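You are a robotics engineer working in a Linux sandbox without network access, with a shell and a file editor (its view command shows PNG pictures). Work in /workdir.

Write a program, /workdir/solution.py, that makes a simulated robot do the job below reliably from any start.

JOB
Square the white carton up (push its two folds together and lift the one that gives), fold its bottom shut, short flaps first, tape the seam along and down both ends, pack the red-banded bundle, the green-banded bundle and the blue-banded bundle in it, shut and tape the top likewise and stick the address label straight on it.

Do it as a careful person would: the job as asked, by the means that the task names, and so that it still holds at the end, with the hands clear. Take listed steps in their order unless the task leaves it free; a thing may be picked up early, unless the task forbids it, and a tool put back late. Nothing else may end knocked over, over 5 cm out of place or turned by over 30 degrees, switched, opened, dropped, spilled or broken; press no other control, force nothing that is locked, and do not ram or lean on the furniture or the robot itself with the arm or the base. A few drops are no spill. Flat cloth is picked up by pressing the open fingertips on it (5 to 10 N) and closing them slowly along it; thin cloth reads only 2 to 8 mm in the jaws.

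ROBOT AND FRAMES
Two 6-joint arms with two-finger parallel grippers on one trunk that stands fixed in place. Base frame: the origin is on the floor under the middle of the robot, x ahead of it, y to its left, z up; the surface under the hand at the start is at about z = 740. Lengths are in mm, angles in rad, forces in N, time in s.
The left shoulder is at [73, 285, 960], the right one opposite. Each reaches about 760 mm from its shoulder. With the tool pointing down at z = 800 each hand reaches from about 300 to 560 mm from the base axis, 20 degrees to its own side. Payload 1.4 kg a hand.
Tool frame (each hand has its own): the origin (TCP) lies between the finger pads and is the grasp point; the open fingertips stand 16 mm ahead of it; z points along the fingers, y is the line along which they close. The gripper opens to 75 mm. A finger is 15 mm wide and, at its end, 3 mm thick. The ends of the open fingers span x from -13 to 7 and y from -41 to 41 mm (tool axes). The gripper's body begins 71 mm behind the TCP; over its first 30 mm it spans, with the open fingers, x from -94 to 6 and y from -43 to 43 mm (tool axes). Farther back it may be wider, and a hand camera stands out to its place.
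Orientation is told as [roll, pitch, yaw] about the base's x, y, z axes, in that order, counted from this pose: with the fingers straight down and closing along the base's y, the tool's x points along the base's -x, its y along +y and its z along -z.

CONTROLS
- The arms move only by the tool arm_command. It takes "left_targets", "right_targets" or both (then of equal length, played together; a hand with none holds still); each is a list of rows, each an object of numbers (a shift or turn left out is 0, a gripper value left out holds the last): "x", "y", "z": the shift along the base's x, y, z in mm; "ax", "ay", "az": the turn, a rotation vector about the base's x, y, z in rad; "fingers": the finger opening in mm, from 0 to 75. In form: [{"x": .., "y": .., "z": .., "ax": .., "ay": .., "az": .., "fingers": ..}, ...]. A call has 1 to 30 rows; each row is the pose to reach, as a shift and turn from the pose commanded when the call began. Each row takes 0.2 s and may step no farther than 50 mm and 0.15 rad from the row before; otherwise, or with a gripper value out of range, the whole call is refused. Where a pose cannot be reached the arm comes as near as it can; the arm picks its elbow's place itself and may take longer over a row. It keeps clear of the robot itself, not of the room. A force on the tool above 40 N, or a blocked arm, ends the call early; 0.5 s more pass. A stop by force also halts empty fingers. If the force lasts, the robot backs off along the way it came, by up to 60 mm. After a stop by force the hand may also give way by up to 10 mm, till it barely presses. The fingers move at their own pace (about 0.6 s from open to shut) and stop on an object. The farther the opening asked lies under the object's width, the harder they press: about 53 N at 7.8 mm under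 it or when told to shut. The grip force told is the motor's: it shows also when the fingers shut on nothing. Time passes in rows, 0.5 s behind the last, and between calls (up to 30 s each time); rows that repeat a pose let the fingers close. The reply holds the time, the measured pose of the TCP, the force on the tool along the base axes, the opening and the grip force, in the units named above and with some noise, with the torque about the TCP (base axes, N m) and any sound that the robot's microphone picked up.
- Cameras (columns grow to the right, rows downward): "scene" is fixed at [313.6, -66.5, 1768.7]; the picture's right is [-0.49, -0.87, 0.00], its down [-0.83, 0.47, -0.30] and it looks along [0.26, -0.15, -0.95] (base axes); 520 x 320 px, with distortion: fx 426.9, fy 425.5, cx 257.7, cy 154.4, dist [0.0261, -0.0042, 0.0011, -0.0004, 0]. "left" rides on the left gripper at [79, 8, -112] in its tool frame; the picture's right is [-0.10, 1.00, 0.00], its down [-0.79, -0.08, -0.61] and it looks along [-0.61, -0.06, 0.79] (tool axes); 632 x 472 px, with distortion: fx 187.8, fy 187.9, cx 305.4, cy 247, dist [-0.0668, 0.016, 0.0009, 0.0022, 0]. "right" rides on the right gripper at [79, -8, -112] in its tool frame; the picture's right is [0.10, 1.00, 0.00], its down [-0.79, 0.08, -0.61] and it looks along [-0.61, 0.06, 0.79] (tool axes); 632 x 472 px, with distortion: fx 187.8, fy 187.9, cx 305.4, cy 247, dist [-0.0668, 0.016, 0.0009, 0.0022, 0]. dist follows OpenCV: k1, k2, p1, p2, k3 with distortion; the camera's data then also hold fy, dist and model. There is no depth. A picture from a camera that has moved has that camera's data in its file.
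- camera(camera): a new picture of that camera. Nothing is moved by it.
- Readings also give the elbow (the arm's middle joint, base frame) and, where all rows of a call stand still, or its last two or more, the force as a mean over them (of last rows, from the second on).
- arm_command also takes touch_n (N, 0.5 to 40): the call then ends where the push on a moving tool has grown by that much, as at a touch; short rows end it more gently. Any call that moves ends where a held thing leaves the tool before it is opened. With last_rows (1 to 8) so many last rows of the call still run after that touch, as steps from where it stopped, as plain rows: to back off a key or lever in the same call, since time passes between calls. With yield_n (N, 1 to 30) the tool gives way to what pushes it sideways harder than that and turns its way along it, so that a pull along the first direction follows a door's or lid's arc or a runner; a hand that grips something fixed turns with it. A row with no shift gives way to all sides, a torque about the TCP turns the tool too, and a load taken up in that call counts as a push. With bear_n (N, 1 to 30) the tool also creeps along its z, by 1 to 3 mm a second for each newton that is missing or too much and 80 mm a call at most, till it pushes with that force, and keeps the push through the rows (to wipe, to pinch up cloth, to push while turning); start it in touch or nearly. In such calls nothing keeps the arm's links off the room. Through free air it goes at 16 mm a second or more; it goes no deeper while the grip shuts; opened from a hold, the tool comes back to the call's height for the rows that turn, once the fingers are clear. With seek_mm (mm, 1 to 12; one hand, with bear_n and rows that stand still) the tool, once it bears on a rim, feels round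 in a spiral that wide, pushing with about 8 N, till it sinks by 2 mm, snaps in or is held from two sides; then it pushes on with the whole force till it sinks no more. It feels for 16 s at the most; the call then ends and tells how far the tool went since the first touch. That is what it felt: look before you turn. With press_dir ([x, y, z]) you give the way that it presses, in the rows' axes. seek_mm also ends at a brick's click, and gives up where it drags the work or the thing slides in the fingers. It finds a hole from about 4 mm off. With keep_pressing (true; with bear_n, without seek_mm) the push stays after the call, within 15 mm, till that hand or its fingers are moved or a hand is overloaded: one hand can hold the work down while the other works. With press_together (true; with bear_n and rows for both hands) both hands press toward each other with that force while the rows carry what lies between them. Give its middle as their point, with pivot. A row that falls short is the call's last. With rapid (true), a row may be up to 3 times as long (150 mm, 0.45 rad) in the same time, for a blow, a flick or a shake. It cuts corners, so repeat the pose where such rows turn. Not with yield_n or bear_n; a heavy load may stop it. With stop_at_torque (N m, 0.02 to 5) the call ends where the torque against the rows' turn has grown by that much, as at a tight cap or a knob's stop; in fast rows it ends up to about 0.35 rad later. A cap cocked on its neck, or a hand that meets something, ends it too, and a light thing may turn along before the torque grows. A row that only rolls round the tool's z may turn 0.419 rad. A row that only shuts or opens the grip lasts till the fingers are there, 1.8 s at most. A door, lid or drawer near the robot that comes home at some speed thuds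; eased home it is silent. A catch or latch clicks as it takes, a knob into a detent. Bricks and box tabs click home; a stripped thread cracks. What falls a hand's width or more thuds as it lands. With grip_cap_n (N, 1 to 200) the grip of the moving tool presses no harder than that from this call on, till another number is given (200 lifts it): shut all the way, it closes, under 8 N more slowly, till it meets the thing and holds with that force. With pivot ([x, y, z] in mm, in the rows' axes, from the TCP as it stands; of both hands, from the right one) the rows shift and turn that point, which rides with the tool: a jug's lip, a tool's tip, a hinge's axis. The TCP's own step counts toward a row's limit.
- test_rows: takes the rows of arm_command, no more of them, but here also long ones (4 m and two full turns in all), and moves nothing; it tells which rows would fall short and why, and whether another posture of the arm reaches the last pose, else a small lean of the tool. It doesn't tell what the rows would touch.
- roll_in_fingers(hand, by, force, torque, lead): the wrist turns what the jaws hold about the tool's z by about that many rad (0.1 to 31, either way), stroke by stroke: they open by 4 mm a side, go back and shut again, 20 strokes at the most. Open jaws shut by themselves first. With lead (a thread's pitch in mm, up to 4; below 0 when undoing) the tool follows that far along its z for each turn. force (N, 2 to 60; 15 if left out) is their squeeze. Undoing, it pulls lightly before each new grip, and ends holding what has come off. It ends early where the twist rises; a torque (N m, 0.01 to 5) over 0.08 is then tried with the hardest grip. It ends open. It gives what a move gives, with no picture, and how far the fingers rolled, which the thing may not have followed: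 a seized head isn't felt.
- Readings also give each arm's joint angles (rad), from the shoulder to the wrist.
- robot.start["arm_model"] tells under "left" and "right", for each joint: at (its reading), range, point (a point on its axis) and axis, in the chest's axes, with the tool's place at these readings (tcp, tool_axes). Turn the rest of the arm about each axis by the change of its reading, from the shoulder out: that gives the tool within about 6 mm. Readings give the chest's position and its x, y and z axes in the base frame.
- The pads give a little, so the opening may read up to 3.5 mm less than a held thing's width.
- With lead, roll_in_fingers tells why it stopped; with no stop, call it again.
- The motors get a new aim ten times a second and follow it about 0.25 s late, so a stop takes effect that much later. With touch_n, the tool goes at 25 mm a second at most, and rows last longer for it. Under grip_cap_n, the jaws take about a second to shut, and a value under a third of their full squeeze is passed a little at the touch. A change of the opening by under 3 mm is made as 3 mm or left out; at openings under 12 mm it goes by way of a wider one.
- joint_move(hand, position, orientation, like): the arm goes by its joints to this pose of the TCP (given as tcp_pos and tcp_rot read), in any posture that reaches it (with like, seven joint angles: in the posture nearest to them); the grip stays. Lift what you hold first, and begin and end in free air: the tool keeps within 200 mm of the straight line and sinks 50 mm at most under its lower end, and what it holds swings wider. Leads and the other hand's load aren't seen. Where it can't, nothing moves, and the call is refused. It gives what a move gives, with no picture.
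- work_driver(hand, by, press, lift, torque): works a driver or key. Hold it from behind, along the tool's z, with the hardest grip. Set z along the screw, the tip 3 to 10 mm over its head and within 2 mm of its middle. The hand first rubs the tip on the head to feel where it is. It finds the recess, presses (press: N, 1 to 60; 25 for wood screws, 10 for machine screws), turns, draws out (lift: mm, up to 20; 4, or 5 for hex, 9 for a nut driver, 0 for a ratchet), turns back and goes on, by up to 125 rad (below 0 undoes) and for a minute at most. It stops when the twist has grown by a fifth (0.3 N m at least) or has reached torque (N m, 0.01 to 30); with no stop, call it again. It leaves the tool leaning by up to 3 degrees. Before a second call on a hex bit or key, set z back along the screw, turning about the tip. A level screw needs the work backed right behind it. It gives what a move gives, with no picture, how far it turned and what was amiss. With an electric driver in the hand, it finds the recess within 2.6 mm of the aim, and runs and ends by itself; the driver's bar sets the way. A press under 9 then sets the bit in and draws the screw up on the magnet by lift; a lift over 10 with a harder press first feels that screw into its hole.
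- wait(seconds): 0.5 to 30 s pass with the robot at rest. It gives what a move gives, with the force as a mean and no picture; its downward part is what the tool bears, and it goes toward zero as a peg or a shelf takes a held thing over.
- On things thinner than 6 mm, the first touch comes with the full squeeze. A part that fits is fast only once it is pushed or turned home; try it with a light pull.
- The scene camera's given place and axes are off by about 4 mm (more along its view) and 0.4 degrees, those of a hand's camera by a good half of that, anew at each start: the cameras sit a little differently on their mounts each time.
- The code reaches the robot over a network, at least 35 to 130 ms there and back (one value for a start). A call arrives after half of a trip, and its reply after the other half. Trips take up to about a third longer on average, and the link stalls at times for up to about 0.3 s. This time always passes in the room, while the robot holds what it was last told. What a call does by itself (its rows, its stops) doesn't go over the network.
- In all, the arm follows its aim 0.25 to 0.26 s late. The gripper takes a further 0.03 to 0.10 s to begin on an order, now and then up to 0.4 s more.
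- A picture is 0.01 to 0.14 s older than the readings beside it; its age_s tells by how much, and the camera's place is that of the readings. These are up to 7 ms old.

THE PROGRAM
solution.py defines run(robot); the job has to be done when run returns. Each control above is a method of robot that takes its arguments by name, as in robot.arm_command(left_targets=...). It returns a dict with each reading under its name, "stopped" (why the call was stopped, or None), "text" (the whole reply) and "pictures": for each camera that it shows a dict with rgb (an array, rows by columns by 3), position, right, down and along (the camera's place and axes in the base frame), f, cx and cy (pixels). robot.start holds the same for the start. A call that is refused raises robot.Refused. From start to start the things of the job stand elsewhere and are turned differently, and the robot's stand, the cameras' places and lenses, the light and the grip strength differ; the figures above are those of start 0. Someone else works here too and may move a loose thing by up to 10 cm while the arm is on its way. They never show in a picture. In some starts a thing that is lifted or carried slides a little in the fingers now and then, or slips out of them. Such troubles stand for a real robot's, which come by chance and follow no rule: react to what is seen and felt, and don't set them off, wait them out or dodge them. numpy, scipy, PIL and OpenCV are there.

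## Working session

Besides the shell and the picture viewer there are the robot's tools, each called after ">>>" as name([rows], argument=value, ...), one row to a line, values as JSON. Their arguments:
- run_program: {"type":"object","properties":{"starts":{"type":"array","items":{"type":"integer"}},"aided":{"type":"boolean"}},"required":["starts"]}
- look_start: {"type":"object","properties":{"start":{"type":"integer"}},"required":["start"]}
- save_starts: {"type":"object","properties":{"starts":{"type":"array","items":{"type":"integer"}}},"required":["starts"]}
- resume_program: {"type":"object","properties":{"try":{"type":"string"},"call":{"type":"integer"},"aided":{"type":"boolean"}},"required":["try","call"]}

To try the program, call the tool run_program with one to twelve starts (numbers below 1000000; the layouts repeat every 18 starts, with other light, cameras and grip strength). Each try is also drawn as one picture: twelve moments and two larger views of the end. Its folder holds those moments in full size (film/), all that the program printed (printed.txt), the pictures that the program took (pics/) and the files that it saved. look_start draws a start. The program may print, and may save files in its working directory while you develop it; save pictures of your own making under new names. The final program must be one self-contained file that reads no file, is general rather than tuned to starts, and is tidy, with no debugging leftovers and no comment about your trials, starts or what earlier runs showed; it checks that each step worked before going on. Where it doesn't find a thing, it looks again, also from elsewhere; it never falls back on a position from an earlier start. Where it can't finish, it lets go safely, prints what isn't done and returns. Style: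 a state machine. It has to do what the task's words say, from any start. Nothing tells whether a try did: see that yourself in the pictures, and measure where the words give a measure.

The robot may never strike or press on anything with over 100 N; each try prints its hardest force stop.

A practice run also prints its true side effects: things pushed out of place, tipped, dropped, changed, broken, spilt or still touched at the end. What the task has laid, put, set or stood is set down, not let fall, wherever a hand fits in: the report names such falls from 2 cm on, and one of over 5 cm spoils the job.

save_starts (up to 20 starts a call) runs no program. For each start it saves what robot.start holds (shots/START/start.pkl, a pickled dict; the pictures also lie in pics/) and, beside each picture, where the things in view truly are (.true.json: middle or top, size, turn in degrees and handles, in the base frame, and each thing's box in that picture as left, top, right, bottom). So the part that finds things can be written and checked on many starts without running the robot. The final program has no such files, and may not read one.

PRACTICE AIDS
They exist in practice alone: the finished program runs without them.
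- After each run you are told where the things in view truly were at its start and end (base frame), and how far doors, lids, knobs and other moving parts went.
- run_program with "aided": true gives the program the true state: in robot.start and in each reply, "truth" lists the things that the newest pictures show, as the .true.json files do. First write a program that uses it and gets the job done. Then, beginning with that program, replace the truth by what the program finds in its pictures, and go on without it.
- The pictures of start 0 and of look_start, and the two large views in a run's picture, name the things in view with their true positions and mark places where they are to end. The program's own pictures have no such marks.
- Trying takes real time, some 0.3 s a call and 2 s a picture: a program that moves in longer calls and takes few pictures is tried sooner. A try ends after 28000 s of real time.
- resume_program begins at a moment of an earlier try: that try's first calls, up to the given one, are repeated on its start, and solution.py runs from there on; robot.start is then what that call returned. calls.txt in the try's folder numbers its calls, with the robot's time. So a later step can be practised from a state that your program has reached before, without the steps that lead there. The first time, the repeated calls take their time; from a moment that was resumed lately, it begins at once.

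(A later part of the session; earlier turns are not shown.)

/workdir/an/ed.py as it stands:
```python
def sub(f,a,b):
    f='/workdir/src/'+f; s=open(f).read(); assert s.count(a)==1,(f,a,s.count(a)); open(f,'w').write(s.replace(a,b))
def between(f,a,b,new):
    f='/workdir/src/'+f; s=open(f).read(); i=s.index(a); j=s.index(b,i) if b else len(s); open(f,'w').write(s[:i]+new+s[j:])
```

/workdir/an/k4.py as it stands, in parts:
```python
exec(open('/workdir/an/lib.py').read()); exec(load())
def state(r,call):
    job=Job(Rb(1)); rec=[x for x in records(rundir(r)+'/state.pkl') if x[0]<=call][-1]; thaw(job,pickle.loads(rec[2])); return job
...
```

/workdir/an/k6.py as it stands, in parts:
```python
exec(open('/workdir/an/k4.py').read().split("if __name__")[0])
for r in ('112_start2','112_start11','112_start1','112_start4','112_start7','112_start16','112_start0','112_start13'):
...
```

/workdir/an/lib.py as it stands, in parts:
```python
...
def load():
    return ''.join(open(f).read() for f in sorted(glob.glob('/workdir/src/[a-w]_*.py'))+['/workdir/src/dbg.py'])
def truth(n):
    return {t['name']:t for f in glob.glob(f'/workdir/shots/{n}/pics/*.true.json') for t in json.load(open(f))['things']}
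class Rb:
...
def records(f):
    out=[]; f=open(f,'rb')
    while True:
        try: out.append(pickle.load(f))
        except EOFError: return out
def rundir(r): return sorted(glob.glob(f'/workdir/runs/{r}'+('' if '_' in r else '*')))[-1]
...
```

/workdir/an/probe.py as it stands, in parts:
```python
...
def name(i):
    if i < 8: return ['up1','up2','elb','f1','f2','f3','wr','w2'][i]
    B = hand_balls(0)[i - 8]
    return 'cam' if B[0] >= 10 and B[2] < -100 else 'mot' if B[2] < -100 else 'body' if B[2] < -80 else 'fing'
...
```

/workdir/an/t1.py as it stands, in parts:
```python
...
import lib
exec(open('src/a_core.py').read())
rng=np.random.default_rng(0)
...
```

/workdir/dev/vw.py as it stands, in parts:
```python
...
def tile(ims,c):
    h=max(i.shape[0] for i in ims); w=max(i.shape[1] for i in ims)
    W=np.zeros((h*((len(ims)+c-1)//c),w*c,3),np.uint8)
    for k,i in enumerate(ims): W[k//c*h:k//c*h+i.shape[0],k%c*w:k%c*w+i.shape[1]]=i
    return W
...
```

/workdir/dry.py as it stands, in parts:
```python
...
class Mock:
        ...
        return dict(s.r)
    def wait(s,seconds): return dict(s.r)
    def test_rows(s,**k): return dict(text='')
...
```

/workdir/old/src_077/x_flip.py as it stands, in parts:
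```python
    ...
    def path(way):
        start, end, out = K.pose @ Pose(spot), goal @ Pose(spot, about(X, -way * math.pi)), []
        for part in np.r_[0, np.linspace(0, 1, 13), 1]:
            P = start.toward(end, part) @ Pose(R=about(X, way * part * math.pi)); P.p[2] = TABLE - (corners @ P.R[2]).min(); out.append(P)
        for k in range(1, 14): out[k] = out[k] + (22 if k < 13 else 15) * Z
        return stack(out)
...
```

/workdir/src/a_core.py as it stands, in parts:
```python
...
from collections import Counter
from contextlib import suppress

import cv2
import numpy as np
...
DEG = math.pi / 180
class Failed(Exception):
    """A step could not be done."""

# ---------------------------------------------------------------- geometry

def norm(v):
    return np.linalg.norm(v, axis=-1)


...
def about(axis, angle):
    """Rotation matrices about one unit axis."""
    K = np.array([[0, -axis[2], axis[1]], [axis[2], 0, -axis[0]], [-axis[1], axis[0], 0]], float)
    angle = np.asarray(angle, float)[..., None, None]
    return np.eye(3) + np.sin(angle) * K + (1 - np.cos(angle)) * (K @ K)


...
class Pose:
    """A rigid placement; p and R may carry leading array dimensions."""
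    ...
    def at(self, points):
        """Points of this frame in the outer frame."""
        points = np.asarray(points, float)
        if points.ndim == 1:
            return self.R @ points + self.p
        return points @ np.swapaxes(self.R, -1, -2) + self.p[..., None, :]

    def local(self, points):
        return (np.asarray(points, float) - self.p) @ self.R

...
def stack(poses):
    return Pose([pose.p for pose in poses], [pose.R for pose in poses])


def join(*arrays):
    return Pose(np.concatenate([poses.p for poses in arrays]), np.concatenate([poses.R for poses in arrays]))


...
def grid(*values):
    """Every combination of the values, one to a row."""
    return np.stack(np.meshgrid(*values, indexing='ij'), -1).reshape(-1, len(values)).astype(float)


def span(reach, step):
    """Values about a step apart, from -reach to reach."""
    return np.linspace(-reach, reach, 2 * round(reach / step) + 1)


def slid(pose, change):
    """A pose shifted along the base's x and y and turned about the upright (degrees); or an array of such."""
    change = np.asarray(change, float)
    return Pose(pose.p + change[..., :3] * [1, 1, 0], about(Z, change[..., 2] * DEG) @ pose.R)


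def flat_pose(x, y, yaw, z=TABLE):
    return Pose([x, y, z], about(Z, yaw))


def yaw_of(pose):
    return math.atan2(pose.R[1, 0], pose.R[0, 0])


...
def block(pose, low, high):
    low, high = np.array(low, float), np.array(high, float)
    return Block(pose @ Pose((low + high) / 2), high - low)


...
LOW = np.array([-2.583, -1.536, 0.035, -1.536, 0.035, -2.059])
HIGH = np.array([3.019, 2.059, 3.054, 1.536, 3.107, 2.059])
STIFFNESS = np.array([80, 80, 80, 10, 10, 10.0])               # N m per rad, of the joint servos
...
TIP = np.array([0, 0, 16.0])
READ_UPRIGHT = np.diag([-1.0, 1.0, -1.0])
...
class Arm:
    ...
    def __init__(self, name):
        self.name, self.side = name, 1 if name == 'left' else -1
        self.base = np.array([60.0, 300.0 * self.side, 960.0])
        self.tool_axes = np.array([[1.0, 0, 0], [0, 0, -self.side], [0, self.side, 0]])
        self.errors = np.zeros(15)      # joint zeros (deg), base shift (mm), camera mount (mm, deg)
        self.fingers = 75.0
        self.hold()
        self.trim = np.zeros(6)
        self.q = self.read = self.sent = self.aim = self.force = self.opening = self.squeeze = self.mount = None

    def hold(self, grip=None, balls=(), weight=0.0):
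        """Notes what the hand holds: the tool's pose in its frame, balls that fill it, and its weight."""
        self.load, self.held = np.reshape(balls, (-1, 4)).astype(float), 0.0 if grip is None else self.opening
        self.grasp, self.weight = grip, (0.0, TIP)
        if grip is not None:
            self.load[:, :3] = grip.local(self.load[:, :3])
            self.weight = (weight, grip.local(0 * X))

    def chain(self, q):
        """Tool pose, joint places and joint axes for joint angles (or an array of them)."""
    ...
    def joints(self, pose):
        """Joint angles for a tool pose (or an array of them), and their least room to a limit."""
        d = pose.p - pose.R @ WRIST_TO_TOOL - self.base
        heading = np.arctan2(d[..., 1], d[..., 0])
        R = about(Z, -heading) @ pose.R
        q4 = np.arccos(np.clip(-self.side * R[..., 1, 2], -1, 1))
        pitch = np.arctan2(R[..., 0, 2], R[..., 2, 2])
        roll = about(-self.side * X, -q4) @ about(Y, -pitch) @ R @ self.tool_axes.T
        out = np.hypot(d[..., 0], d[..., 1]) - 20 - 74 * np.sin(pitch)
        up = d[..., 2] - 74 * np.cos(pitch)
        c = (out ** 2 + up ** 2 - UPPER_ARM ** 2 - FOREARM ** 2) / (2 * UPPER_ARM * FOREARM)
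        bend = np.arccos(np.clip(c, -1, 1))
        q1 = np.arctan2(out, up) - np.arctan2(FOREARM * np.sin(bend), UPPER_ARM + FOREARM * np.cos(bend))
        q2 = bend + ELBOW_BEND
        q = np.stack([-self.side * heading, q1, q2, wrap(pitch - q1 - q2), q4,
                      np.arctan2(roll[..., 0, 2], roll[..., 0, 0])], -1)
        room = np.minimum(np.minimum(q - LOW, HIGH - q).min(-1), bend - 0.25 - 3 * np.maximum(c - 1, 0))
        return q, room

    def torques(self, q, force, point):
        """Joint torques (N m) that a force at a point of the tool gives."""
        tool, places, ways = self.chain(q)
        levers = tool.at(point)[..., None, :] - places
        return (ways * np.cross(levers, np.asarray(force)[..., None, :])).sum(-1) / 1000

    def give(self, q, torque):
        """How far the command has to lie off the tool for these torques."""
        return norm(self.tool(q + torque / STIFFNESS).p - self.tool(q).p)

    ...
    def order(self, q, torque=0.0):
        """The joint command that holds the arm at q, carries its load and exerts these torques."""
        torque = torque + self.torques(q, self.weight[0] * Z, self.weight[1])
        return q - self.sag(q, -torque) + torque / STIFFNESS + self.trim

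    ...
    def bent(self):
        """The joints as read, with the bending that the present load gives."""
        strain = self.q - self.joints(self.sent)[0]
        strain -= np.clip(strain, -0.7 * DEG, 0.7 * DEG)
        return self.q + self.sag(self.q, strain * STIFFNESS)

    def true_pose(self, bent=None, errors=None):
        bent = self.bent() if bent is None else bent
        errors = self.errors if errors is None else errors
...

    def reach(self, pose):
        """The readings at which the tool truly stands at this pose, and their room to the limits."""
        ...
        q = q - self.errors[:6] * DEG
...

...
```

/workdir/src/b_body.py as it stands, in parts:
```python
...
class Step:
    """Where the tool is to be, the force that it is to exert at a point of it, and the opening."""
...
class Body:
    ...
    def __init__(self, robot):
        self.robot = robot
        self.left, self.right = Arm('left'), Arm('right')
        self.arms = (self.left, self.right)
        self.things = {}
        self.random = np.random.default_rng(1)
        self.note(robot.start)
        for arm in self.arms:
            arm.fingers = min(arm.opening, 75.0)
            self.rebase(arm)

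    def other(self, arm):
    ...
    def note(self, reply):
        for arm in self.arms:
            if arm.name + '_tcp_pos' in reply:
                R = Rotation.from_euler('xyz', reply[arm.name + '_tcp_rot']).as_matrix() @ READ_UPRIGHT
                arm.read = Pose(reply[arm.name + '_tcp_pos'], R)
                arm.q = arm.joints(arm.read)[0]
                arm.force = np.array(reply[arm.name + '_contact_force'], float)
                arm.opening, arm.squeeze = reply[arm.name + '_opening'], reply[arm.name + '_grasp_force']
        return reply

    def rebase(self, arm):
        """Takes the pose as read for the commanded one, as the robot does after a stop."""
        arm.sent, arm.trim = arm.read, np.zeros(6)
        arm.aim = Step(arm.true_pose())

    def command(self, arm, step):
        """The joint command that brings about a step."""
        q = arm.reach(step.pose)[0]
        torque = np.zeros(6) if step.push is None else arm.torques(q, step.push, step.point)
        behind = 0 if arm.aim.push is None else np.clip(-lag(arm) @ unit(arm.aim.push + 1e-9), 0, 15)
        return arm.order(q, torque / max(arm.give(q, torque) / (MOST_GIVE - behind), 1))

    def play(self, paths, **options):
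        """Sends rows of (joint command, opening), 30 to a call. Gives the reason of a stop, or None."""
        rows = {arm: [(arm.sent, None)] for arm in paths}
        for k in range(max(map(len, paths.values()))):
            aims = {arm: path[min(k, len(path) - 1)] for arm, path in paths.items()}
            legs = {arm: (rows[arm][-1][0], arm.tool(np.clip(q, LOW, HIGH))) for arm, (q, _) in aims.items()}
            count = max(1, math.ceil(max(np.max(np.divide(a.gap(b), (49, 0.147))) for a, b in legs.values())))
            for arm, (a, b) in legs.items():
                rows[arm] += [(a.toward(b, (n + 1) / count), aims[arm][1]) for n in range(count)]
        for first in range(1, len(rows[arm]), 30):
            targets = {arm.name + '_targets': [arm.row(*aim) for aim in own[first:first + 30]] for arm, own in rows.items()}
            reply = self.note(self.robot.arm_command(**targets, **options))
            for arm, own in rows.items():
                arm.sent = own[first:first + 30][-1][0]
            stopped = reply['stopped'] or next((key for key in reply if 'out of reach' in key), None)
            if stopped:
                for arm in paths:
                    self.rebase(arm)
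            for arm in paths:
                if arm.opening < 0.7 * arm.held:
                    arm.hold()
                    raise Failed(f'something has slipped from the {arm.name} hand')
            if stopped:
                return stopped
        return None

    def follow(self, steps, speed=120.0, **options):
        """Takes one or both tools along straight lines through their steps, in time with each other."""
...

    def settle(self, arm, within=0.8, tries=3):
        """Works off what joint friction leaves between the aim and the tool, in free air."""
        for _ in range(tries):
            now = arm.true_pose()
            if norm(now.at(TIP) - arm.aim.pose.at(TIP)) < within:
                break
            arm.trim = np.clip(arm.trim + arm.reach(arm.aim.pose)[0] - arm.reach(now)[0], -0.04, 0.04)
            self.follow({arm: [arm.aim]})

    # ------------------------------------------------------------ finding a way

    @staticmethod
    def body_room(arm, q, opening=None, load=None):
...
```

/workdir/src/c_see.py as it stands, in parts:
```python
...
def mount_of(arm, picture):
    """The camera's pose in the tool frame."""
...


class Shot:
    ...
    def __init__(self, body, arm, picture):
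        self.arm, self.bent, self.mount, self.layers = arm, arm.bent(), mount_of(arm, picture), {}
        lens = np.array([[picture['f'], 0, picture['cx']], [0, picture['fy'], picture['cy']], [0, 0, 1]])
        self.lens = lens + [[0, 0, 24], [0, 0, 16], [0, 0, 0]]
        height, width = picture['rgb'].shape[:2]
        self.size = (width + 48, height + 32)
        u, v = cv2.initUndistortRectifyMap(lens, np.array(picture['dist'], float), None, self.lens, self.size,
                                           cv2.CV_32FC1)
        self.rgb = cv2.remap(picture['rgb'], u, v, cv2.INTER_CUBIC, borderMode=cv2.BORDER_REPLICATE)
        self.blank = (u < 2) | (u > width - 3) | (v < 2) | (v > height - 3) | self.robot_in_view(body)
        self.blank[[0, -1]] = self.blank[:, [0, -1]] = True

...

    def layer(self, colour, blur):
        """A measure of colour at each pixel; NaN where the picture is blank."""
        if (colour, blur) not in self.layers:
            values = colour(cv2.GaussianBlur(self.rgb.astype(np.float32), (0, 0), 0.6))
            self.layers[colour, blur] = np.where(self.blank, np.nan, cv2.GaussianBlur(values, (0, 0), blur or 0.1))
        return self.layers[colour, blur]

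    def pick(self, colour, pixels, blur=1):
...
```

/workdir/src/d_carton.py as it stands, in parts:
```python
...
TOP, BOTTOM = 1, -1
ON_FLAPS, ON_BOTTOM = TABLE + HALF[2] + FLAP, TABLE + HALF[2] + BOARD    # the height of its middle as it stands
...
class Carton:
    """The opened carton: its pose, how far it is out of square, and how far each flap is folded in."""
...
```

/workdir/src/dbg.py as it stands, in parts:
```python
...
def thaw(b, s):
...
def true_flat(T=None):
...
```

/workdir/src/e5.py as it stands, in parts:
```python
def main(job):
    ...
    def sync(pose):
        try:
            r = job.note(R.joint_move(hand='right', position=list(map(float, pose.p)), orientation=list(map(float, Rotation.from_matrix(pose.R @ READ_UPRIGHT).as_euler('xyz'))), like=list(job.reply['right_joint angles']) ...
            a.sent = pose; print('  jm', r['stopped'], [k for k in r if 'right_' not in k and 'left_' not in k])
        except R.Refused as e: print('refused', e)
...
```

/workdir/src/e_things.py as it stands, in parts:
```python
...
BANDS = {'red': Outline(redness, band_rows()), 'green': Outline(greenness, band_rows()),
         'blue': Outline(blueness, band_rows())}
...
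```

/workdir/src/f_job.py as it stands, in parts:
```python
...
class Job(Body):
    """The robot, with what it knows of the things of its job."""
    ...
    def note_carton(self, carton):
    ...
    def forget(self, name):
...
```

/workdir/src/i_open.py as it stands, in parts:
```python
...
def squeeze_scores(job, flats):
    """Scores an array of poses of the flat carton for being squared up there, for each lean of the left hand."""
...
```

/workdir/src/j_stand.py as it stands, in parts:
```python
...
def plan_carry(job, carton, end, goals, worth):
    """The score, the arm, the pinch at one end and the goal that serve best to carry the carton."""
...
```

```bash
cd /workdir && cat > /tmp/e.py <<'EOF'
import sys; sys.path.insert(0,'/workdir/an')
from ed import *
# 1, 2: the command after a stop
sub('a_core.py', "self.q = self.read = self.sent = self.aim = self.force = self.opening = self.squeeze = self.mount = None",
 "self.q = self.angles = self.read = self.sent = self.aim = self.force = self.opening = self.mount = None")
sub('a_core.py', "bend - 0.25 - 3 * np.maximum(c - 1, 0))", "0.7 * (bend - 0.29) - 3 * np.maximum(c - 1, 0))")
sub('a_core.py', '''    def give(self, q, torque):''', '''    def reckoned(self, q, torque):
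        """The force on the tool that the robot reckons from these joint torques."""
        tool, places, ways = self.chain(q)
        return np.linalg.lstsq(np.hstack([np.cross(ways, tool.p - places) / 1000, ways]), torque, rcond=None)[0][:3]

    def give(self, q, torque):''')
sub('b_body.py', '''            arm.fingers = min(arm.opening, 75.0)
            self.rebase(arm)
''', '''            arm.fingers, arm.sent = min(arm.opening, 75.0), arm.read
            arm.aim = Step(arm.true_pose())
''')
sub('b_body.py', '''                arm.opening, arm.squeeze = reply[arm.name + '_opening'], reply[arm.name + '_grasp_force']''',
 '''                arm.opening, arm.angles = reply[arm.name + '_opening'], reply[arm.name + '_joint angles']''')
between('b_body.py', '    def rebase(self, arm):', '    def command(', '''    def rebase(self, arm):
        """Commands an arm to stay where it is, so that its command is known again after a stop."""
        arm.sent, arm.trim = arm.read, np.zeros(6)
        arm.aim = Step(arm.true_pose())
        pose = arm.tool(np.clip(arm.order(arm.reach(arm.aim.pose)[0]), LOW + 0.01, HIGH - 0.01))
        with suppress(self.robot.Refused):
            angles = Rotation.from_matrix(pose.R @ READ_UPRIGHT).as_euler('xyz')
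            reply = self.note(self.robot.joint_move(hand=arm.name, position=pose.p.tolist(), orientation=angles.tolist(),
                                                    like=list(arm.angles)))
            arm.sent = arm.read if reply['stopped'] else pose

''')
sub('b_body.py', '''            if stopped:
                for arm in paths:
                    self.rebase(arm)
            for arm in paths:
                if arm.opening < 0.7 * arm.held:
                    arm.hold()
                    raise Failed(f'something has slipped from the {arm.name} hand')
            if stopped:
''', '''            emptied = [arm for arm in paths if arm.opening < 0.7 * arm.held]
            for arm in emptied:
                arm.hold()
            for arm in self.arms if reply['stopped'] else paths if stopped else ():
                self.rebase(arm)
            if emptied:
                raise Failed(f'something has slipped from the {emptied[0].name} hand')
            if stopped:
''')
# 4: settle
between('b_body.py', '    def settle(self', '    # -------', '''    def settle(self, arm, within=0.8, tries=3):
        """Works off what joint friction leaves between the aim and the tool, in free air."""
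        for _ in range(tries):
            now = arm.true_pose()
            change = arm.reach(arm.aim.pose)[0] - arm.reach(now)[0]
            part = min(1.0, (28 - norm(arm.force)) / (norm(arm.reckoned(arm.q, STIFFNESS * change)) + 1))
            if norm(now.at(TIP) - arm.aim.pose.at(TIP)) < within or part < 0.1:
                break
            arm.trim = np.clip(arm.trim + part * change, -0.04, 0.04)
            self.follow({arm: [arm.aim]})

''')
# 10: memory
sub('c_see.py', '''    def layer(self, colour, blur):
        """A measure of colour at each pixel; NaN where the picture is blank."""
        if (colour, blur) not in self.layers:
            values = colour(cv2.GaussianBlur(self.rgb.astype(np.float32), (0, 0), 0.6))
            self.layers[colour, blur] = np.where(self.blank, np.nan, cv2.GaussianBlur(values, (0, 0), blur or 0.1))
        return self.layers[colour, blur]
''', '''    @lru_cache(maxsize=26)
    def layer(self, colour, blur):
        """A measure of colour at each pixel; NaN where the picture is blank."""
        values = colour(cv2.GaussianBlur(self.rgb.astype(np.float32), (0, 0), 0.6))
        return np.where(self.blank, np.float32('nan'), cv2.GaussianBlur(values, (0, 0), blur or 0.1))
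''')
sub('c_see.py', "self.arm, self.bent, self.mount, self.layers = arm, arm.bent(), mount_of(arm, picture), {}", "self.arm, self.bent, self.mount = arm, arm.bent(), mount_of(arm, picture)")
sub('a_core.py', "from contextlib import suppress\n", "from contextlib import suppress\nfrom functools import lru_cache\n")
s=open('/workdir/dry.py').read()
if 'joint_move' not in s:
    s=s.replace("    def wait(s", "    def joint_move(s,hand,position,orientation,like):\n        s.P[hand]=(np.array(position),Rot.from_euler('xyz',orientation).as_matrix()@U); s.r[hand+'_tcp_pos']=position; s.r[hand+'_tcp_rot']=orientation; return dict(s.r)\n    def wait(s"); open('/workdir/dry.py','w').write(s)
EOF
python3 /tmp/e.py; grep -n "squeeze\b" src/[a-w]_*.py; cat an/k4.py; cat > an/m1.py <<'EOF'
exec(open('/workdir/an/lib.py').read()); exec(load())
for n in range(18):
    T=truth(n); F=true_flat(T)
    print(n, np.round(F.p[:2]), round(yaw_of(F)/DEG), '|', *[f"{c[0]}({T[c+'-banded bundle']['centre'][0]:.0f},{T[c+'-banded bundle']['centre'][1]:.0f},{T[c+'-banded bundle']['yaw']%180:.0f})" for c in BANDS if c+'-banded bundle' in T], '|', *[f"{k[:3]}({t['centre'][0]:.0f},{t['centre'][1]:.0f},{t['yaw']:.0f})" for k,t in T.items() if k in ('red tape gun','address label') or 'leaf' in k])
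EOF
python3 an/m1.py
```

```text
exec(open('/workdir/an/lib.py').read()); exec(load())
def state(r,call):
    job=Job(Rb(1)); rec=[x for x in records(rundir(r)+'/state.pkl') if x[0]<=call][-1]; thaw(job,pickle.loads(rec[2])); return job
if __name__=='__main__':
  job=state('112_start7',207); K=job.carton
  changes = grid(span(60, 30), span(60, 30), np.arange(-48, 100, 12))
  goals = slid(work_place(job, ON_FLAPS), changes)
  room = job.table_room(goals.at(grid((-113, 0, 113), (-78, 0, 78), [-120])), ('carton',), 35)
  worth = np.tile(np.minimum(room / 15, 1) - np.abs(changes) @ [0.001, 0.001, 0.002] - 1, 2)
  goals = join(*(goals @ Pose(R=about(axis, math.pi)) for axis in (X, Y)))
  for yaw in map(int,sys.argv[1:]):
    for y in (-50,-130,-210,-290):
        out=[]
        for x in (330,370,410,450,490):
            k=Carton(flat_pose(x,y,yaw*DEG)@Pose([0,0,77],about(X,-math.pi/2)),4*DEG); job.note_carton(k)
            s,arm,*_=plan_carry(job,k,BOTTOM,goals,worth); out.append('  -  ' if s<-1 else f'{s:.2f}{arm.name[0]}')
        print(yaw,y,*out)
0 [ 411. -357.] -173 | r(694,-12,57) g(444,-148,23) b(647,-138,94) | add(766,-201,-109) red(223,-677,-36) car(677,-596,-139)
1 [ 381. -274.] -107 | r(689,39,144) g(497,-15,33) b(592,-75,45) | add(763,-82,-155) red(199,-571,-15) car(647,-493,-129)
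2 [ 316. -342.] -160 | r(573,25,38) g(546,-172,51) b(599,-282,128) | add(667,-33,-127) red(200,-585,-48)
3 [ 296. -371.] -97 | r(530,49,23) g(372,-62,52) b(519,-120,152) | add(632,-172,-129) car(597,-544,-139)
4 [ 333. -414.] -137 | r(577,-37,4) g(432,-158,51) b(559,-253,133) | add(689,-204,-125) red(126,-586,-42)
5 [ 284. -126.] -144 | r(563,204,130) g(488,94,78) b(564,-19,108) | add(679,99,-129) car(606,-317,-119) red(110,-450,-22)
6 [ 258. -300.] -135 | r(506,-210,104) g(407,-18,102) b(508,81,61) | add(590,-110,-135) car(505,-547,-135) red(30,-548,-35)
7 [ 363. -184.] -138 | r(593,129,36) g(503,47,50) b(661,-11,154) | add(709,-129,-126) red(227,-513,-44)
8 [ 209. -270.] -129 | r(496,60,31) g(533,-80,131) b(448,-121,119) | add(660,-149,-109) car(509,-487,-126)
9 [ 324. -227.] -135 | r(495,30,66) g(691,24,76) b(598,-149,146) | add(735,-76,-134) car(576,-476,-135) red(146,-551,-23)
10 [ 310. -337.] -122 | r(695,-18,148) g(455,-52,50) b(544,-158,35) | add(645,-217,-109) red(193,-615,-49)
11 [ 316. -161.] -137 | r(682,93,123) g(469,85,31) b(573,157,58) | add(725,-115,-141)
12 [ 321. -271.] -121 | r(666,-38,101) g(521,-51,118) b(588,-323,115) | add(741,-181,-140) red(193,-541,-36)
13 [ 280. -288.] -134 | r(554,-24,110) g(442,-66,157) b(532,-218,125) | add(667,-176,-138) car(522,-499,-136)
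14 [ 258. -300.] -135 | r(593,50,143) g(368,-28,49) b(453,-84,21) | add(590,-110,-135) car(505,-547,-135) red(30,-548,-35)
15 [ 294. -336.] -135 | r(480,35,9) g(403,-64,49) b(527,-207,146) | add(626,-145,-135) red(66,-583,-35)
16 [ 289. -362.] -124 | r(580,-15,122) g(369,-58,47) b(483,-145,23) | add(680,-128,-164)
17 [ 354. -357.] -117 | r(671,-99,14) g(536,-51,14) b(632,-246,167) | add(773,-175,-120)
```

```bash
cd /workdir && cat > an/m2.py <<'EOF'
__name__='x'; exec(open('/workdir/an/k4.py').read())
import time
job=state('112_start7',207)
for k in ('bundle','gun','label','feeder','leaflet','carton'): job.forget(k)
for a in job.arms: a.errors=np.zeros(15)
changes = grid(span(60, 30), span(60, 30), np.arange(-48, 100, 12))
goals = slid(flat_pose(440,-180,-88*DEG,ON_FLAPS), changes)
worth = np.tile(- np.abs(changes) @ [0.001, 0.001, 0.002], 2)
goals = join(*(goals @ Pose(R=about(axis, math.pi)) for axis in (X, Y)))
job.things['far']=block(Pose(),(2000,0,0),(2001,1,1))
xs=(270,300,330,360,390,420,450)
print('       ',*[f'{x:9d}' for x in xs])
for yaw in map(int,sys.argv[1:]):
    for y in (-170,-210,-250,-290,-330,-370):
        out=[]
        for x in xs:
            F=flat_pose(x,y,yaw*DEG); job.forget('carton'); sq=squeeze_scores(job,stack([F])).max()
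            if sq<0.1: out.append('    .    '); continue
            k=Carton(F@Pose([-66,0,77],about(X,-math.pi/2)),4*DEG); job.note_carton(k); t=time.time()
            s,arm,*_=plan_carry(job,k,BOTTOM,goals,worth); out.append(f'{sq:.1f}/'+('  -  ' if s<-1 else f'{s:.2f}{arm.name[0]}'))
        print(f'{yaw:4d}',y,*out)
print(time.time()-t)
EOF
(python3 an/m2.py -140 -130 -120 > /tmp/o1 & python3 an/m2.py -112 -104 -96 > /tmp/o2; wait; cat /tmp/o1 /tmp/o2)
```

```text
              270       300       330       360       390       420       450
-140 -170     .         .         .         .         .         .         .    
-140 -210     .         .         .         .         .         .         .    
-140 -250     .         .         .         .         .         .         .    
-140 -290     .         .         .         .         .         .         .    
-140 -330     .         .         .         .         .         .         .    
-140 -370     .         .         .         .         .         .         .    
-130 -170     .         .         .         .         .         .         .    
-130 -210     .         .         .         .         .         .         .    
-130 -250     .         .         .         .         .         .         .    
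-130 -290     .         .         .         .         .         .         .    
-130 -330     .         .         .         .         .         .         .    
-130 -370     .         .         .         .         .         .         .    
-120 -170     .         .         .         .         .         .         .    
-120 -210     .         .         .         .         .         .         .    
-120 -250     .         .         .         .         .         .         .    
-120 -290     .         .         .         .         .         .         .    
-120 -330     .         .         .         .         .         .         .    
-120 -370 0.4/  -       .         .         .         .         .         .    
0.5706522464752197
              270       300       330       360       390       420       450
-112 -170     .         .         .         .         .         .         .    
-112 -210     .         .         .         .         .         .         .    
-112 -250     .         .     0.1/0.66r 0.4/1.16r 0.4/1.16r 0.3/1.16r     .    
-112 -290     .         .     0.9/0.66r 0.8/1.16r 0.7/1.16r     .         .    
-112 -330 0.4/  -   0.8/  -   0.8/0.66r 0.6/1.16r     .         .         .    
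-112 -370 0.8/  -   0.7/  -       .         .         .         .         .    
-104 -170     .         .         .         .         .         .         .    
-104 -210     .         .     0.3/  -   0.4/0.73r 0.5/1.16r 0.6/1.16r 0.6/1.16r
-104 -250     .     0.2/  -   1.0/  -   1.0/0.73r 0.9/1.16r 0.8/1.16r 0.7/0.76r
-104 -290     .     0.8/  -   1.0/  -   1.0/0.73r 0.8/1.16r 0.7/0.84r     .    
-104 -330 0.8/  -   0.8/  -   0.9/  -   0.8/0.68r 0.7/0.89r     .         .    
-104 -370 0.8/  -   0.8/  -   0.8/  -   0.7/  -       .         .         .    
 -96 -170     .         .     0.4/  -   0.6/  -   0.7/0.81r 0.9/1.16r 1.0/0.75r
 -96 -210     .     0.7/  -   1.0/  -   1.0/  -   1.0/0.81r 1.0/0.91r 1.0/0.36r
 -96 -250 0.4/  -   0.8/  -   1.0/  -   1.0/  -   1.0/0.58r 1.0/  -   0.9/0.36r
 -96 -290 0.8/  -   0.8/  -   1.0/  -   1.0/  -   1.0/0.41l 0.9/  -   0.8/0.59l
 -96 -330 0.8/  -   0.8/  -   1.0/  -   1.0/  -   0.7/0.50l 0.3/  -       .    
 -96 -370 0.7/  -   0.6/  -   0.4/  -   0.1/  -       .         .         .    
0.5124702453613281
```

```bash
cd /workdir && cat > an/m3.py <<'EOF'
__name__='x'; exec(open('/workdir/an/k4.py').read())
for r in sys.argv[1:]:
    d=rundir(r); S=records(d+'/state.pkl'); SH=records(d+'/shots.pkl'); print('==',r)
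    for (call,tag,fz),nxt in zip(S,S[1:]):
        if tag!='place_flat': continue
        job=Job(Rb(1)); sh=[s for s in SH if call<s[0]<=nxt[0]]
        T=sh[0][4]; F=true_flat(T) if 'white carton left wall' in T and 'white carton back wall' in T else None
        thaw(job,pickle.loads(nxt[2])); G=job.flat
        L=records(d+'/log.pkl'); l=L[nxt[0]-1]; R=Rotation.from_euler('xyz',l['right_tcp_rot']).as_matrix()@READ_UPRIGHT
        print(call,'is',F and (np.round(F.p[:2]),round(yaw_of(F)/DEG)),'goal',np.round(G.p[:2]),round(yaw_of(G)/DEG), 'tool in goal',np.round(G.local(l['right_tcp_pos'])), 'y',np.round(R[:,1]@G.R,2),'z',np.round(R[:,2]@G.R,2),'F',l['right_contact_force'], 'M',l['right_moment'])
EOF
python3 an/m3.py 112_start0 112_start11 112_start4 112_start7 112_start13 112_start16 | cut -c1-200
```

```text
== 112_start0
112 is (array([ 411., -357.]), -173) goal [ 395. -290.] -100 tool in goal [ 0. 11. 26.] y [-0.97 -0.23  0.  ] z [-0.01  0.03 -1.  ] F [0.2, -3.0, 9.3] M [-0.11, 0.03, -0.12]
118 is (array([ 426., -304.]), -129) goal [ 395. -275.] -100 tool in goal [-0. 16. 26.] y [-0.99 -0.11  0.  ] z [-0.01  0.05 -1.  ] F [3.4, -3.4, 8.1] M [0.08, 0.09, -0.12]
124 is (array([ 422., -287.]), -117) goal [ 395. -275.] -100 tool in goal [-1. 15. 26.] y [-1.   -0.07  0.  ] z [-0.01  0.04 -1.  ] F [4.5, -2.2, 9.0] M [-0.13, 0.04, -0.1]
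130 is (array([ 419., -280.]), -110) goal [ 406. -281.] -110 tool in goal [145. -72. 216.] y [-0.48  0.62  0.62] z [-0.68  0.18 -0.71] F [0.3, 0.9, 0.0] M [-0.03, 0.01, 0.0]
== 112_start11
108 is (array([ 316., -161.]), -137) goal [ 320. -170.] -90 tool in goal [-2. 11. 27.] y [-0.98 -0.18  0.02] z [-0.03  0.02 -1.  ] F [-2.5, -0.1, 9.6] M [0.18, 0.13, -0.12]
115 is (array([ 323., -166.]), -127) goal [ 320. -170.] -90 tool in goal [-3. 16. 28.] y [-0.99 -0.14  0.02] z [-0.03  0.05 -1.  ] F [-0.1, 0.7, 7.9] M [0.01, 0.12, -0.23]
121 is (array([ 326., -168.]), -119) goal [ 320. -170.] -90 tool in goal [-2. 15. 28.] y [-0.99 -0.12  0.02] z [-0.03  0.04 -1.  ] F [-1.0, 1.1, 7.9] M [0.1, 0.15, -0.19]
127 is (array([ 328., -170.]), -114) goal [ 320. -170.] -90 tool in goal [-3. 16. 27.] y [-0.99 -0.11  0.02] z [-0.03  0.04 -1.  ] F [-4.4, -0.3, 7.7] M [-0.04, 0.04, -0.24]
133 is (array([ 330., -172.]), -111) goal [ 320. -170.] -90 tool in goal [-3.  7. 27.] y [-0.99 -0.1   0.03] z [-0.03  0.01 -1.  ] F [-4.3, 0.9, 8.4] M [-0.06, 0.11, -0.13]
139 is (array([ 333., -172.]), -108) goal [ 320. -170.] -90 tool in goal [-4.  1. 28.] y [-0.99 -0.1   0.03] z [-0.03 -0.01 -1.  ] F [2.0, -0.2, 7.1] M [0.14, -0.06, -0.19]
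145 is (array([ 330., -171.]), -105) goal [ 320. -170.] -90 tool in goal [-1. 14. 27.] y [-1.   -0.09  0.02] z [-0.02  0.03 -1.  ] F [-1.7, -0.9, 9.4] M [0.4, 0.17, -0.09]
151 is (array([ 329., -172.]), -103) goal [ 320. -170.] -90 tool in goal [-5.  6. 27.] y [-1.   -0.09  0.03] z [-0.03  0.01 -1.  ] F [-5.4, -2.7, 9.1] M [-0.01, -0.03, -0.28]
157 is (array([ 329., -171.]), -101) goal [ 320. -170.] -90 tool in goal [-1. 13. 27.] y [-1.   -0.07  0.02] z [-0.03  0.03 -1.  ] F [-4.0, -0.4, 8.9] M [0.11, 0.11, -0.16]
163 is (array([ 330., -172.]), -99) goal [ 320. -170.] -90 tool in goal [-6.  6. 27.] y [-1.   -0.07  0.03] z [-0.03  0.01 -1.  ] F [-4.6, -2.3, 9.4] M [-0.16, 0.02, -0.26]
169 is (array([ 329., -170.]), -97) goal [ 320. -170.] -90 tool in goal [-2. 13. 27.] y [-1.   -0.06  0.02] z [-0.03  0.03 -1.  ] F [-1.2, 1.7, 9.6] M [0.13, 0.11, -0.17]
175 is (array([ 329., -171.]), -95) goal [ 319. -169.] -96 tool in goal [-34. -60. 234.] y [-0.98 -0.2   0.03] z [-0.06  0.16 -0.99] F [-0.3, -0.4, -0.7] M [-0.04, 0.0, -0.04]
== 112_start4
111 is (array([ 333., -414.]), -137) goal [ 365. -245.] -100 tool in goal [ 3. -4. 28.] y [-0.1   0.99 -0.01] z [ 0.   -0.01 -1.  ] F [-1.0, -4.4, 7.1] M [0.04, 0.11, -0.01]
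117 is (array([ 365., -248.]), -100) goal [ 365. -250.] -100 tool in goal [132. -52. 254.] y [0.06 0.85 0.53] z [-0.48  0.49 -0.73] F [0.7, 1.5, -0.7] M [-0.06, 0.0, -0.04]
== 112_start7
160 is (array([ 363., -184.]), -138) goal [ 380. -140.] -95 tool in goal [ 1. -8. 28.] y [-0.98 -0.17 -0.03] z [ 0.03 -0.   -1.  ] F [-4.4, -2.6, 7.6] M [-0.17, 0.05, -0.21]
167 is (array([ 370., -140.]), -101) goal [ 365. -140.] -90 tool in goal [ 4. -2. 28.] y [-1.   -0.08 -0.04] z [ 0.04  0.01 -1.  ] F [-0.4, -1.9, 10.7] M [0.23, -0.06, -0.21]
173 is (array([ 365., -144.]), -94) goal [ 365. -141.] -94 tool in goal [119. -53. 150.] y [-0.71  0.59  0.39] z [-0.35  0.19 -0.92] F [1.8, 0.5, 0.1] M [-0.03, 0.04, -0.01]
== 112_start13
113 is (array([ 280., -288.]), -134) goal [ 320. -230.] -105 tool in goal [-6. 10. 27.] y [-0.99 -0.14 -0.  ] z [-0.01  0.05 -1.  ] F [-3.2, -3.9, 7.4] M [-0.01, 0.0, -0.11]
119 is (array([ 328., -231.]), -103) goal [ 311. -231.] -103 tool in goal [ 76. -11. 194.] y [-0.99 -0.13  0.05] z [-0.08  0.22 -0.97] F [0.9, 0.5, -0.1] M [-0.02, 0.02, -0.06]
== 112_start16
112 is (array([ 289., -362.]), -124) goal [ 320. -230.] -100 tool in goal [ 6.  2. 28.] y [-0.02  1.   -0.01] z [-0.02 -0.01 -1.  ] F [-1.6, -3.7, 9.7] M [-0.01, 0.08, 0.02]
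118 is (array([ 326., -234.]), -98) goal [ 325. -233.] -98 tool in goal [-88. -45. 199.] y [-0.94  0.24 -0.24] z [ 0.28  0.13 -0.95] F [0.2, 0.7, 0.0] M [0.02, 0.01, -0.07]
```

```bash
cd /workdir && cat > an/m4.py <<'EOF'
__name__='x'; exec(open('/workdir/an/k4.py').read())
r=sys.argv[1]; L=records(rundir(r)+'/log.pkl')
for n in range(int(sys.argv[2]),int(sys.argv[3])):
    l=L[n]; T={t['name']:t for t in l.get('truth') or []}
    if 'right_tcp_rot' not in l: continue
    R=Rotation.from_euler('xyz',l['right_tcp_rot']).as_matrix()@READ_UPRIGHT
    F=true_flat(T) if 'white carton left wall' in T and 'white carton back wall' in T else None
    print(n,round(l['t'],1),l['right_tcp_pos'],'yaw',round(math.degrees(math.atan2(R[1,1],R[0,1]))),'y_z %.1f'%(R[2,1]/DEG),'F',l['right_contact_force'],'M',l['right_moment'],F and (np.round(F.p[:2]),round(yaw_of(F)/DEG,1)), {k[13:]:round(t['now']) for k,t in T.items() if 'wall' in k and 'now' in t})
EOF
python3 an/m4.py 112_start11 110 128 | cut -c1-200;  python3 an/m4.py 112_start13 114 121 | cut -c1-200
```

```text
110 236.5 [291.4, 48.6, 870.8] yaw -131 y_z -1.5 F [1.3, 3.2, -1.0] M [-0.03, 0.0, -0.01] (array([ 316., -161.]), -136.8) {'left wall': 2, 'back wall': 178}
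112 248.6 [313.0, -158.1, 796.2] yaw 45 y_z 1.7 F [-1.6, 0.6, 0.0] M [0.0, -0.03, 0.04] (array([ 316., -161.]), -136.8) {'back wall': 178, 'left wall': 2}
113 250.4 [312.6, -161.2, 768.7] yaw 45 y_z 1.6 F [-1.0, -1.3, 5.0] M [0.05, -0.01, -0.02] (array([ 316., -161.]), -136.8) {'back wall': 178, 'left wall': 2}
114 255.5 [330.9, -167.7, 767.3] yaw 100 y_z 1.3 F [-2.5, -0.1, 9.6] M [0.18, 0.13, -0.12] (array([ 323., -166.]), -126.5) {'back wall': 178, 'left wall': 2}
115 257.3 [326.8, -168.1, 810.3] yaw 100 y_z 1.5 F [0.4, 0.6, -0.9] M [-0.01, 0.0, 0.01] (array([ 323., -166.]), -126.5) {'back wall': 178, 'left wall': 2}
116 260.4 [254.0, -110.5, 957.7] yaw 156 y_z -26.4 F [0.0, 0.2, -1.6] M [0.05, 0.03, -0.02] (array([ 323., -166.]), -126.5) {'back wall': 178, 'left wall': 2}
118 267.9 [319.3, -161.4, 798.0] yaw 55 y_z 1.9 F [-2.1, -0.9, 0.7] M [-0.02, -0.04, -0.01] (array([ 323., -166.]), -126.5) {'back wall': 178, 'left wall': 2}
119 269.8 [320.3, -163.0, 768.6] yaw 55 y_z 1.6 F [-0.3, -0.1, 5.9] M [0.11, -0.11, -0.04] (array([ 323., -166.]), -126.5) {'back wall': 178, 'left wall': 2}
120 274.1 [335.9, -167.0, 767.6] yaw 98 y_z 1.4 F [-0.1, 0.7, 7.9] M [0.01, 0.12, -0.23] (array([ 326., -168.]), -119.5) {'back wall': 178, 'left wall': 2}
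121 275.9 [333.0, -167.8, 810.3] yaw 98 y_z 1.6 F [0.9, 0.1, -1.0] M [0.01, -0.04, -0.01] (array([ 326., -168.]), -119.5) {'back wall': 178, 'left wall': 2}
122 278.2 [279.3, -276.0, 966.0] yaw 97 y_z 24.7 F [2.1, -0.5, 0.7] M [-0.03, 0.03, -0.05] (array([ 326., -168.]), -119.5) {'back wall': 178, 'left wall': 2}
124 285.4 [324.8, -164.5, 796.6] yaw 62 y_z 2.2 F [-3.8, -1.4, 1.2] M [0.0, -0.01, 0.09] (array([ 326., -168.]), -119.5) {'back wall': 178, 'left wall': 2, 'right wall': 2}
125 287.3 [326.3, -165.0, 768.5] yaw 62 y_z 1.9 F [2.7, -0.5, 6.0] M [-0.21, 0.16, 0.05] (array([ 326., -168.]), -119.5) {'back wall': 178, 'left wall': 2, 'right wall': 2}
126 290.7 [335.0, -167.9, 767.6] yaw 97 y_z 1.4 F [-1.0, 1.1, 7.9] M [0.1, 0.15, -0.19] (array([ 328., -170.]), -114.5) {'back wall': 178, 'left wall': 2, 'right wall': 2}
127 292.4 [332.3, -167.8, 812.3] yaw 97 y_z 1.6 F [0.4, 0.0, -1.3] M [0.02, -0.03, 0.04] (array([ 328., -170.]), -114.5) {'back wall': 178, 'left wall': 2, 'right wall': 2}
114 235.5 [371.8, -370.8, 909.1] yaw 24 y_z -9.3 F [3.7, -0.5, 0.8] M [0.0, 0.01, -0.05] (array([ 280., -288.]), -133.9) {'back wall': 178, 'left wall': 2, 'right wall': 2}
116 242.6 [279.5, -291.3, 798.3] yaw 47 y_z 1.2 F [2.2, -1.2, -0.9] M [-0.02, 0.03, 0.01] (array([ 280., -288.]), -133.9) {'back wall': 178, 'right wall': 2, 'left wall': 2}
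117 244.5 [278.8, -291.1, 767.7] yaw 48 y_z 1.1 F [0.2, 0.5, 4.6] M [-0.18, 0.13, -0.01] (array([ 280., -288.]), -133.9) {'back wall': 178, 'right wall': 2, 'left wall': 2}
118 248.1 [331.3, -226.8, 767.0] yaw 83 y_z -0.1 F [-3.2, -3.9, 7.4] M [-0.01, 0.0, -0.11] (array([ 328., -231.]), -102.8) {'back wall': 178, 'left wall': 2, 'right wall': 2}
119 249.9 [328.4, -227.9, 808.3] yaw 83 y_z -0.3 F [0.9, 0.5, -1.6] M [0.02, -0.04, 0.02] (array([ 328., -231.]), -102.8) {'back wall': 178, 'left wall': 2, 'right wall': 2}
120 252.0 [283.3, -302.1, 933.5] yaw 84 y_z 2.8 F [0.9, 0.5, -0.1] M [-0.02, 0.02, -0.06] (array([ 328., -231.]), -102.8) {'back wall': 178, 'right wall': 2, 'left wall': 2}
```

```bash
cd /workdir && ls an runs | tr '\n' ' ' | cut -c1-3000; cat an/j3.py | head -30; grep -l "def layout" an/*.py
```

```text
an: b1.py b2.py b3.py blk.py bund.py c1.py c2.py c3.py c4.py c5.py c6.py c7.py c8.py c9.py cal1.pkl cal1.py cal2.py cal3.py calls.py d1.py d2.py d3.py d4.py d5.py d6.py ed.py f1.py f2.py f3.py f4.py f5.py f6.py f7.py f8.py f9.py fr.py fr2.py g1.py g2.py g3.py ga.py h1.py h2.py h3.py h4.py h5.py h6.py h7.py h8.py i1.py i10.py i11.py i12.py i13.py i14.py i15.py i16.py i17.py i18.py i2.py i3.py i4.py i5.py i6.py i7.py i8.py i9.py j1.py j2.py j3.py k1.py k2.py k3.py k4.py k5.py k6.py known.pkl lay.py lg.py lib.py m1.py m2.py m3.py m4.py maps.py maps2.py mast.py near.py p1.py p2.py p3.py p4.py pk.py probe.pkl probe.py probe2.py probe3.py replay.py states.py t1.py t2.py t3.py t4.py t5.py t6.py tables.pkl thr.py tri.py v1.py v2.py v3.py v4.py v5.py work.py work2.py  runs: 002_start1 003_start9 004_start14 005_start7 006_start7 007_start1 008_start17 009_start1 010_start1 011_start1 011_start11 011_start25 011_start7 012_start1 013_start1 014_start1 015_start1 016_start1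 017_start1 018_start1 019_start1 020_start1 021_start1 022_start1 023_start1 024_start1 025_start1 026_start1 027_start1 028_start1 029_start1 030_start1 031_start1 032_start1 033_start1 034_start1 035_start1 036_start1 037_start1 038_start1 039_start1 040_start1 041_start1 042_start1 043_start1 044_start1 045_start1 046_start1 047_start1 048_start1 049_start1 050_start1 051_start1 052_start1 053_start1 054_start1 055_start1 056_start1 057_start1 058_start1 059_start1 060_start1 061_start1 062_start1 063_start1 064_start1 065_start1 066_start1 067_start1 068_start1 069_start1 070_start1 071_start1 072_start1 073_start1 074_start1 075_start1 076_start1 077_start1 078_start0 078_start11 078_start13 078_start15 078_start16 078_start17 078_start2 078_start3 078_start5 078_start6 078_start7 078_start8 079_start1 079_start17 079_start2 079_start6 079_start8 079_start9 080_start0 080_start17 080_start2 080_start6 080_start9 081_start0 081_start6 081_start9 082_start1 083_start12 083_start6 083_start9 084_start1 085_start6 086_start6 087_start6 088_start6 089_start6 090_start6 091_start6 092_start6 093_start6 094_start6 095_start6 096_start6 097_start6 098_start6 099_start6 100_start6 101_start6 102_start6 103_start6 104_start6 105_start6 106_start6 107_start6 108_start6 109_start6 110_start6 111_start6 112_start0 112_start1 112_start10 112_start11 112_start13 112_start16 112_start2 112_start3 112_start4 112_start7 112_start8 112_start9 113_start11 
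exec(open('/workdir/an/c4.py').read())
rng=np.random.default_rng(int(sys.argv[1]))
for n in map(int,sys.argv[2:]) if sys.argv[2:] else range(18):
    job=setup3(n); L=true_pose_of('address label') ; L.p[2]=LABEL_HEIGHT; job.note_label(L)
    W=slid(work_place(job,ON_BOTTOM),rng.uniform(-1,1,3)*[15,15,6]+[0,0,3]); job.note_carton(Carton(W).folded({(s,e):math.pi/2 for s in SIDES for e in(1,-1)}))
    out=[f'{n} {np.round(L.p[:2])} {yaw_of(L)/DEG:.0f} carton {np.round(W.p[:2])}']; t=time.time()
    job.trace=lambda *a: out.append(f'[{a[1]}] {a[2]} {a[3][0]} {a[3][1]:.1f}')
    for it in range(3):
        sl=choose_slide(job)
        if not sl: break
        job.note_carton(job.carton.at(slid(sl[0][-1],rng.uniform(-1,1,3)*[10,10,3])))
    s,arm,hold,a=plan_label(job,stack([job.carton.pose]))[0]
    k,la=plan_laying(job, arm, stack([job.carton.pose]), stack([hold]))[1][0,0]
    place=job.carton.lid@LABEL_PLACES[int(k)]; P=place@laying_path(hold,la)[-2]
    arm.q=arm.reach(P)[0]; arm.sent=arm.tool(arm.q); arm.fingers=12
    ps=pressing_poses(job,job.other(arm),place.at([[0,26,0]]))
    print(*out,f'=> {s:.2f} {arm.name[0]} h{math.degrees(math.atan2(-hold.R[0,2],hold.R[1,2])):.0f} up{hold.R[2,1]:.0f} a{a} pl {k:.0f} {la:.0f} press {ps[0]:.2f} {ps[1].R[0,2,2]:.2f} t{time.time()-t:.0f}',flush=True)
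```

```bash
cd /workdir && cat an/c4.py; grep -h -A16 "^def setup" an/c[1-3].py an/b*.py | head -70
```

```text
exec(open('/workdir/an/lib.py').read()); exec(load())
import time
def setup(n):
    T=truth(n); TRUTH.clear(); TRUTH.update(T); job=Job(Rb(n))
    for a in job.arms:
        a.q=np.array([0.25 if a is job.left else -0.55, -0.25, 1.45, 1.35, math.pi / 2, 0]); a.sent=a.read=a.tool(a.q); a.aim=Step(a.sent)
    for c in BANDS: job.note_bundle(c,true_pose_of(c+'-banded bundle'))
    job.note_flat(true_flat()); L=true_pose_of('address label') if 'address label' in T else flat_pose(760,-80,-150*DEG); L.p[2]=LABEL_HEIGHT; job.note_label(L)
    G=(true_pose_of('red tape gun') if 'red tape gun' in T else flat_pose(120,-620,-40*DEG))@Pose([31.4,6.2,29]); job.note_gun(G)
    return job
def tables():
    if os.path.exists('/workdir/an/tables.pkl'): return pickle.load(open('/workdir/an/tables.pkl','rb'))
    out={}
    for d in sorted(glob.glob('/workdir/runs/07[89]*')+glob.glob('/workdir/runs/08[01]*')):
        n=int(d.split('start')[1])
        try:
            job=Job(Rb(1)); TRUTH.clear(); thaw(job,pickle.loads(records(d+'/state.pkl')[-1][2])); T=job.table
            if T is None and n not in out:
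                job,S=stored(os.path.basename(d)); T=None
            if T: out[n]=(T.p,T.R)
        except Exception as e: print(d,e)
    pickle.dump(out,open('/workdir/an/tables.pkl','wb')); return out
def setup2(n):
    job=setup(n); t=tables().get(n)
    job.table=Pose(*t) if t else flat_pose(560,170,-136*DEG)
    if not t:
        loc=job.table.local(np.array([p.p for p in job.bundles.values()]+[job.flat.p])); job.table=job.table@Pose([min(0,loc[:,0].min()-65),min(0,loc[:,1].min()-70),0])
    L=true_pose_of('carton leaflet') if 'carton leaflet' in TRUTH else flat_pose(640,-480,-130*DEG); L=L@Pose([0,-80,0]); job.things['leaflet']=block(L@LEAN,(-215,0,-30),(215,312,4))
    job.things['wall']=block(job.table,(-200,-2000,-800),(0,2000,2000)); return job

KN=pickle.load(open('/workdir/an/known.pkl','rb'))
def setup3(n):
    job=setup2(n); k=KN.get(n,{})
    if 'tgun' in k: job.note_gun(Pose(*k['tgun']))
    if 'label' in k: job.note_label(Pose(*k['label']))
    if 'table' in k: job.table=Pose(*k['table']); job.things['wall']=block(job.table,(-200,-2000,-800),(0,2000,2000))
    if 'leaflet' in k: job.things['leaflet']=Block(Pose(*k['leaflet'][:2]),2*k['leaflet'][2])
    job.forget('carton'); job.forget('bundle'); return job
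```

```bash
cd /workdir && cat > an/m5.py <<'EOF'
src=open('/workdir/an/m2.py').read(); exec(src[:src.index('xs=(')])
for yaw in (-112,-104,-96):
    for y in (-210,-290):
        for x in (330,360,390,420):
            F=flat_pose(x,y,yaw*DEG); job.forget('carton')
            k=Carton(F@Pose([-66,0,77],about(X,-math.pi/2)),4*DEG); job.note_carton(k)
            s,arm,g,goal=plan_carry(job,k,BOTTOM,goals,worth)
            if s>-1: print(yaw,x,y,f'{s:.2f}',arm.name[0],np.round(g.p),'z',g.R[:,2],'x',g.R[:,0],'goal',np.round(goal.p[:2]),round(yaw_of(goal)/DEG))
EOF
python3 an/m5.py
```

```text
-112 330 -210 0.66 r [-112.   13. -112.] z [-0.07  0.95  0.31] x [ 0.02 -0.31  0.95] goal [ 440. -180.] 92
-112 360 -210 1.16 r [-111.   -5. -113.] z [-0.06  0.9   0.44] x [ 0.03 -0.44  0.9 ] goal [ 440. -180.] 92
-112 390 -210 1.16 r [-110.  -23. -115.] z [-0.04  0.64  0.77] x [ 0.05 -0.76  0.64] goal [ 440. -180.] 92
-112 420 -210 1.16 r [-111.   -5. -115.] z [-0.04  0.64  0.77] x [ 0.05 -0.76  0.64] goal [ 440. -180.] 92
-112 330 -290 0.66 r [-112.   13. -112.] z [-0.07  0.95  0.31] x [ 0.02 -0.31  0.95] goal [ 440. -180.] 92
-112 360 -290 1.16 r [-112.   13. -113.] z [-0.06  0.9   0.44] x [ 0.03 -0.44  0.9 ] goal [ 440. -180.] 92
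-112 390 -290 1.16 r [-111.   -5. -113.] z [-0.06  0.83  0.56] x [ 0.04 -0.56  0.83] goal [ 440. -180.] 92
-112 420 -290 1.16 r [-111.   -5. -114.] z [-0.05  0.74  0.67] x [ 0.05 -0.67  0.74] goal [ 440. -180.] 92
-104 360 -210 0.73 r [-112.   13. -112.] z [-0.07  0.95  0.31] x [ 0.02 -0.31  0.95] goal [ 440. -180.] 92
-104 390 -210 1.16 r [-111.   -5. -113.] z [-0.06  0.9   0.44] x [ 0.03 -0.44  0.9 ] goal [ 440. -180.] 92
-104 420 -210 1.16 r [-112.   13. -113.] z [-0.06  0.9   0.44] x [ 0.03 -0.44  0.9 ] goal [ 440. -180.] 92
-104 360 -290 0.73 r [-112.   13. -112.] z [-0.07  0.95  0.31] x [ 0.02 -0.31  0.95] goal [ 440. -180.] 92
-104 390 -290 1.16 r [-110.  -23. -113.] z [-0.06  0.83  0.56] x [ 0.04 -0.56  0.83] goal [ 440. -180.] 92
-104 420 -290 0.84 r [-111.   -5. -115.] z [-0.04  0.64  0.77] x [ 0.05 -0.76  0.64] goal [ 440. -180.] 92
-96 390 -210 0.81 r [-112.   13. -112.] z [-0.07  0.95  0.31] x [ 0.02 -0.31  0.95] goal [ 440. -180.] 92
-96 420 -210 0.91 r [-111.   -5. -113.] z [-0.06  0.83  0.56] x [ 0.04 -0.56  0.83] goal [ 440. -180.] 92
-96 390 -290 0.41 l [-111.   -5. -113.] z [-0.06  0.9   0.44] x [ 0.03 -0.44  0.9 ] goal [ 440. -180.] 44
```

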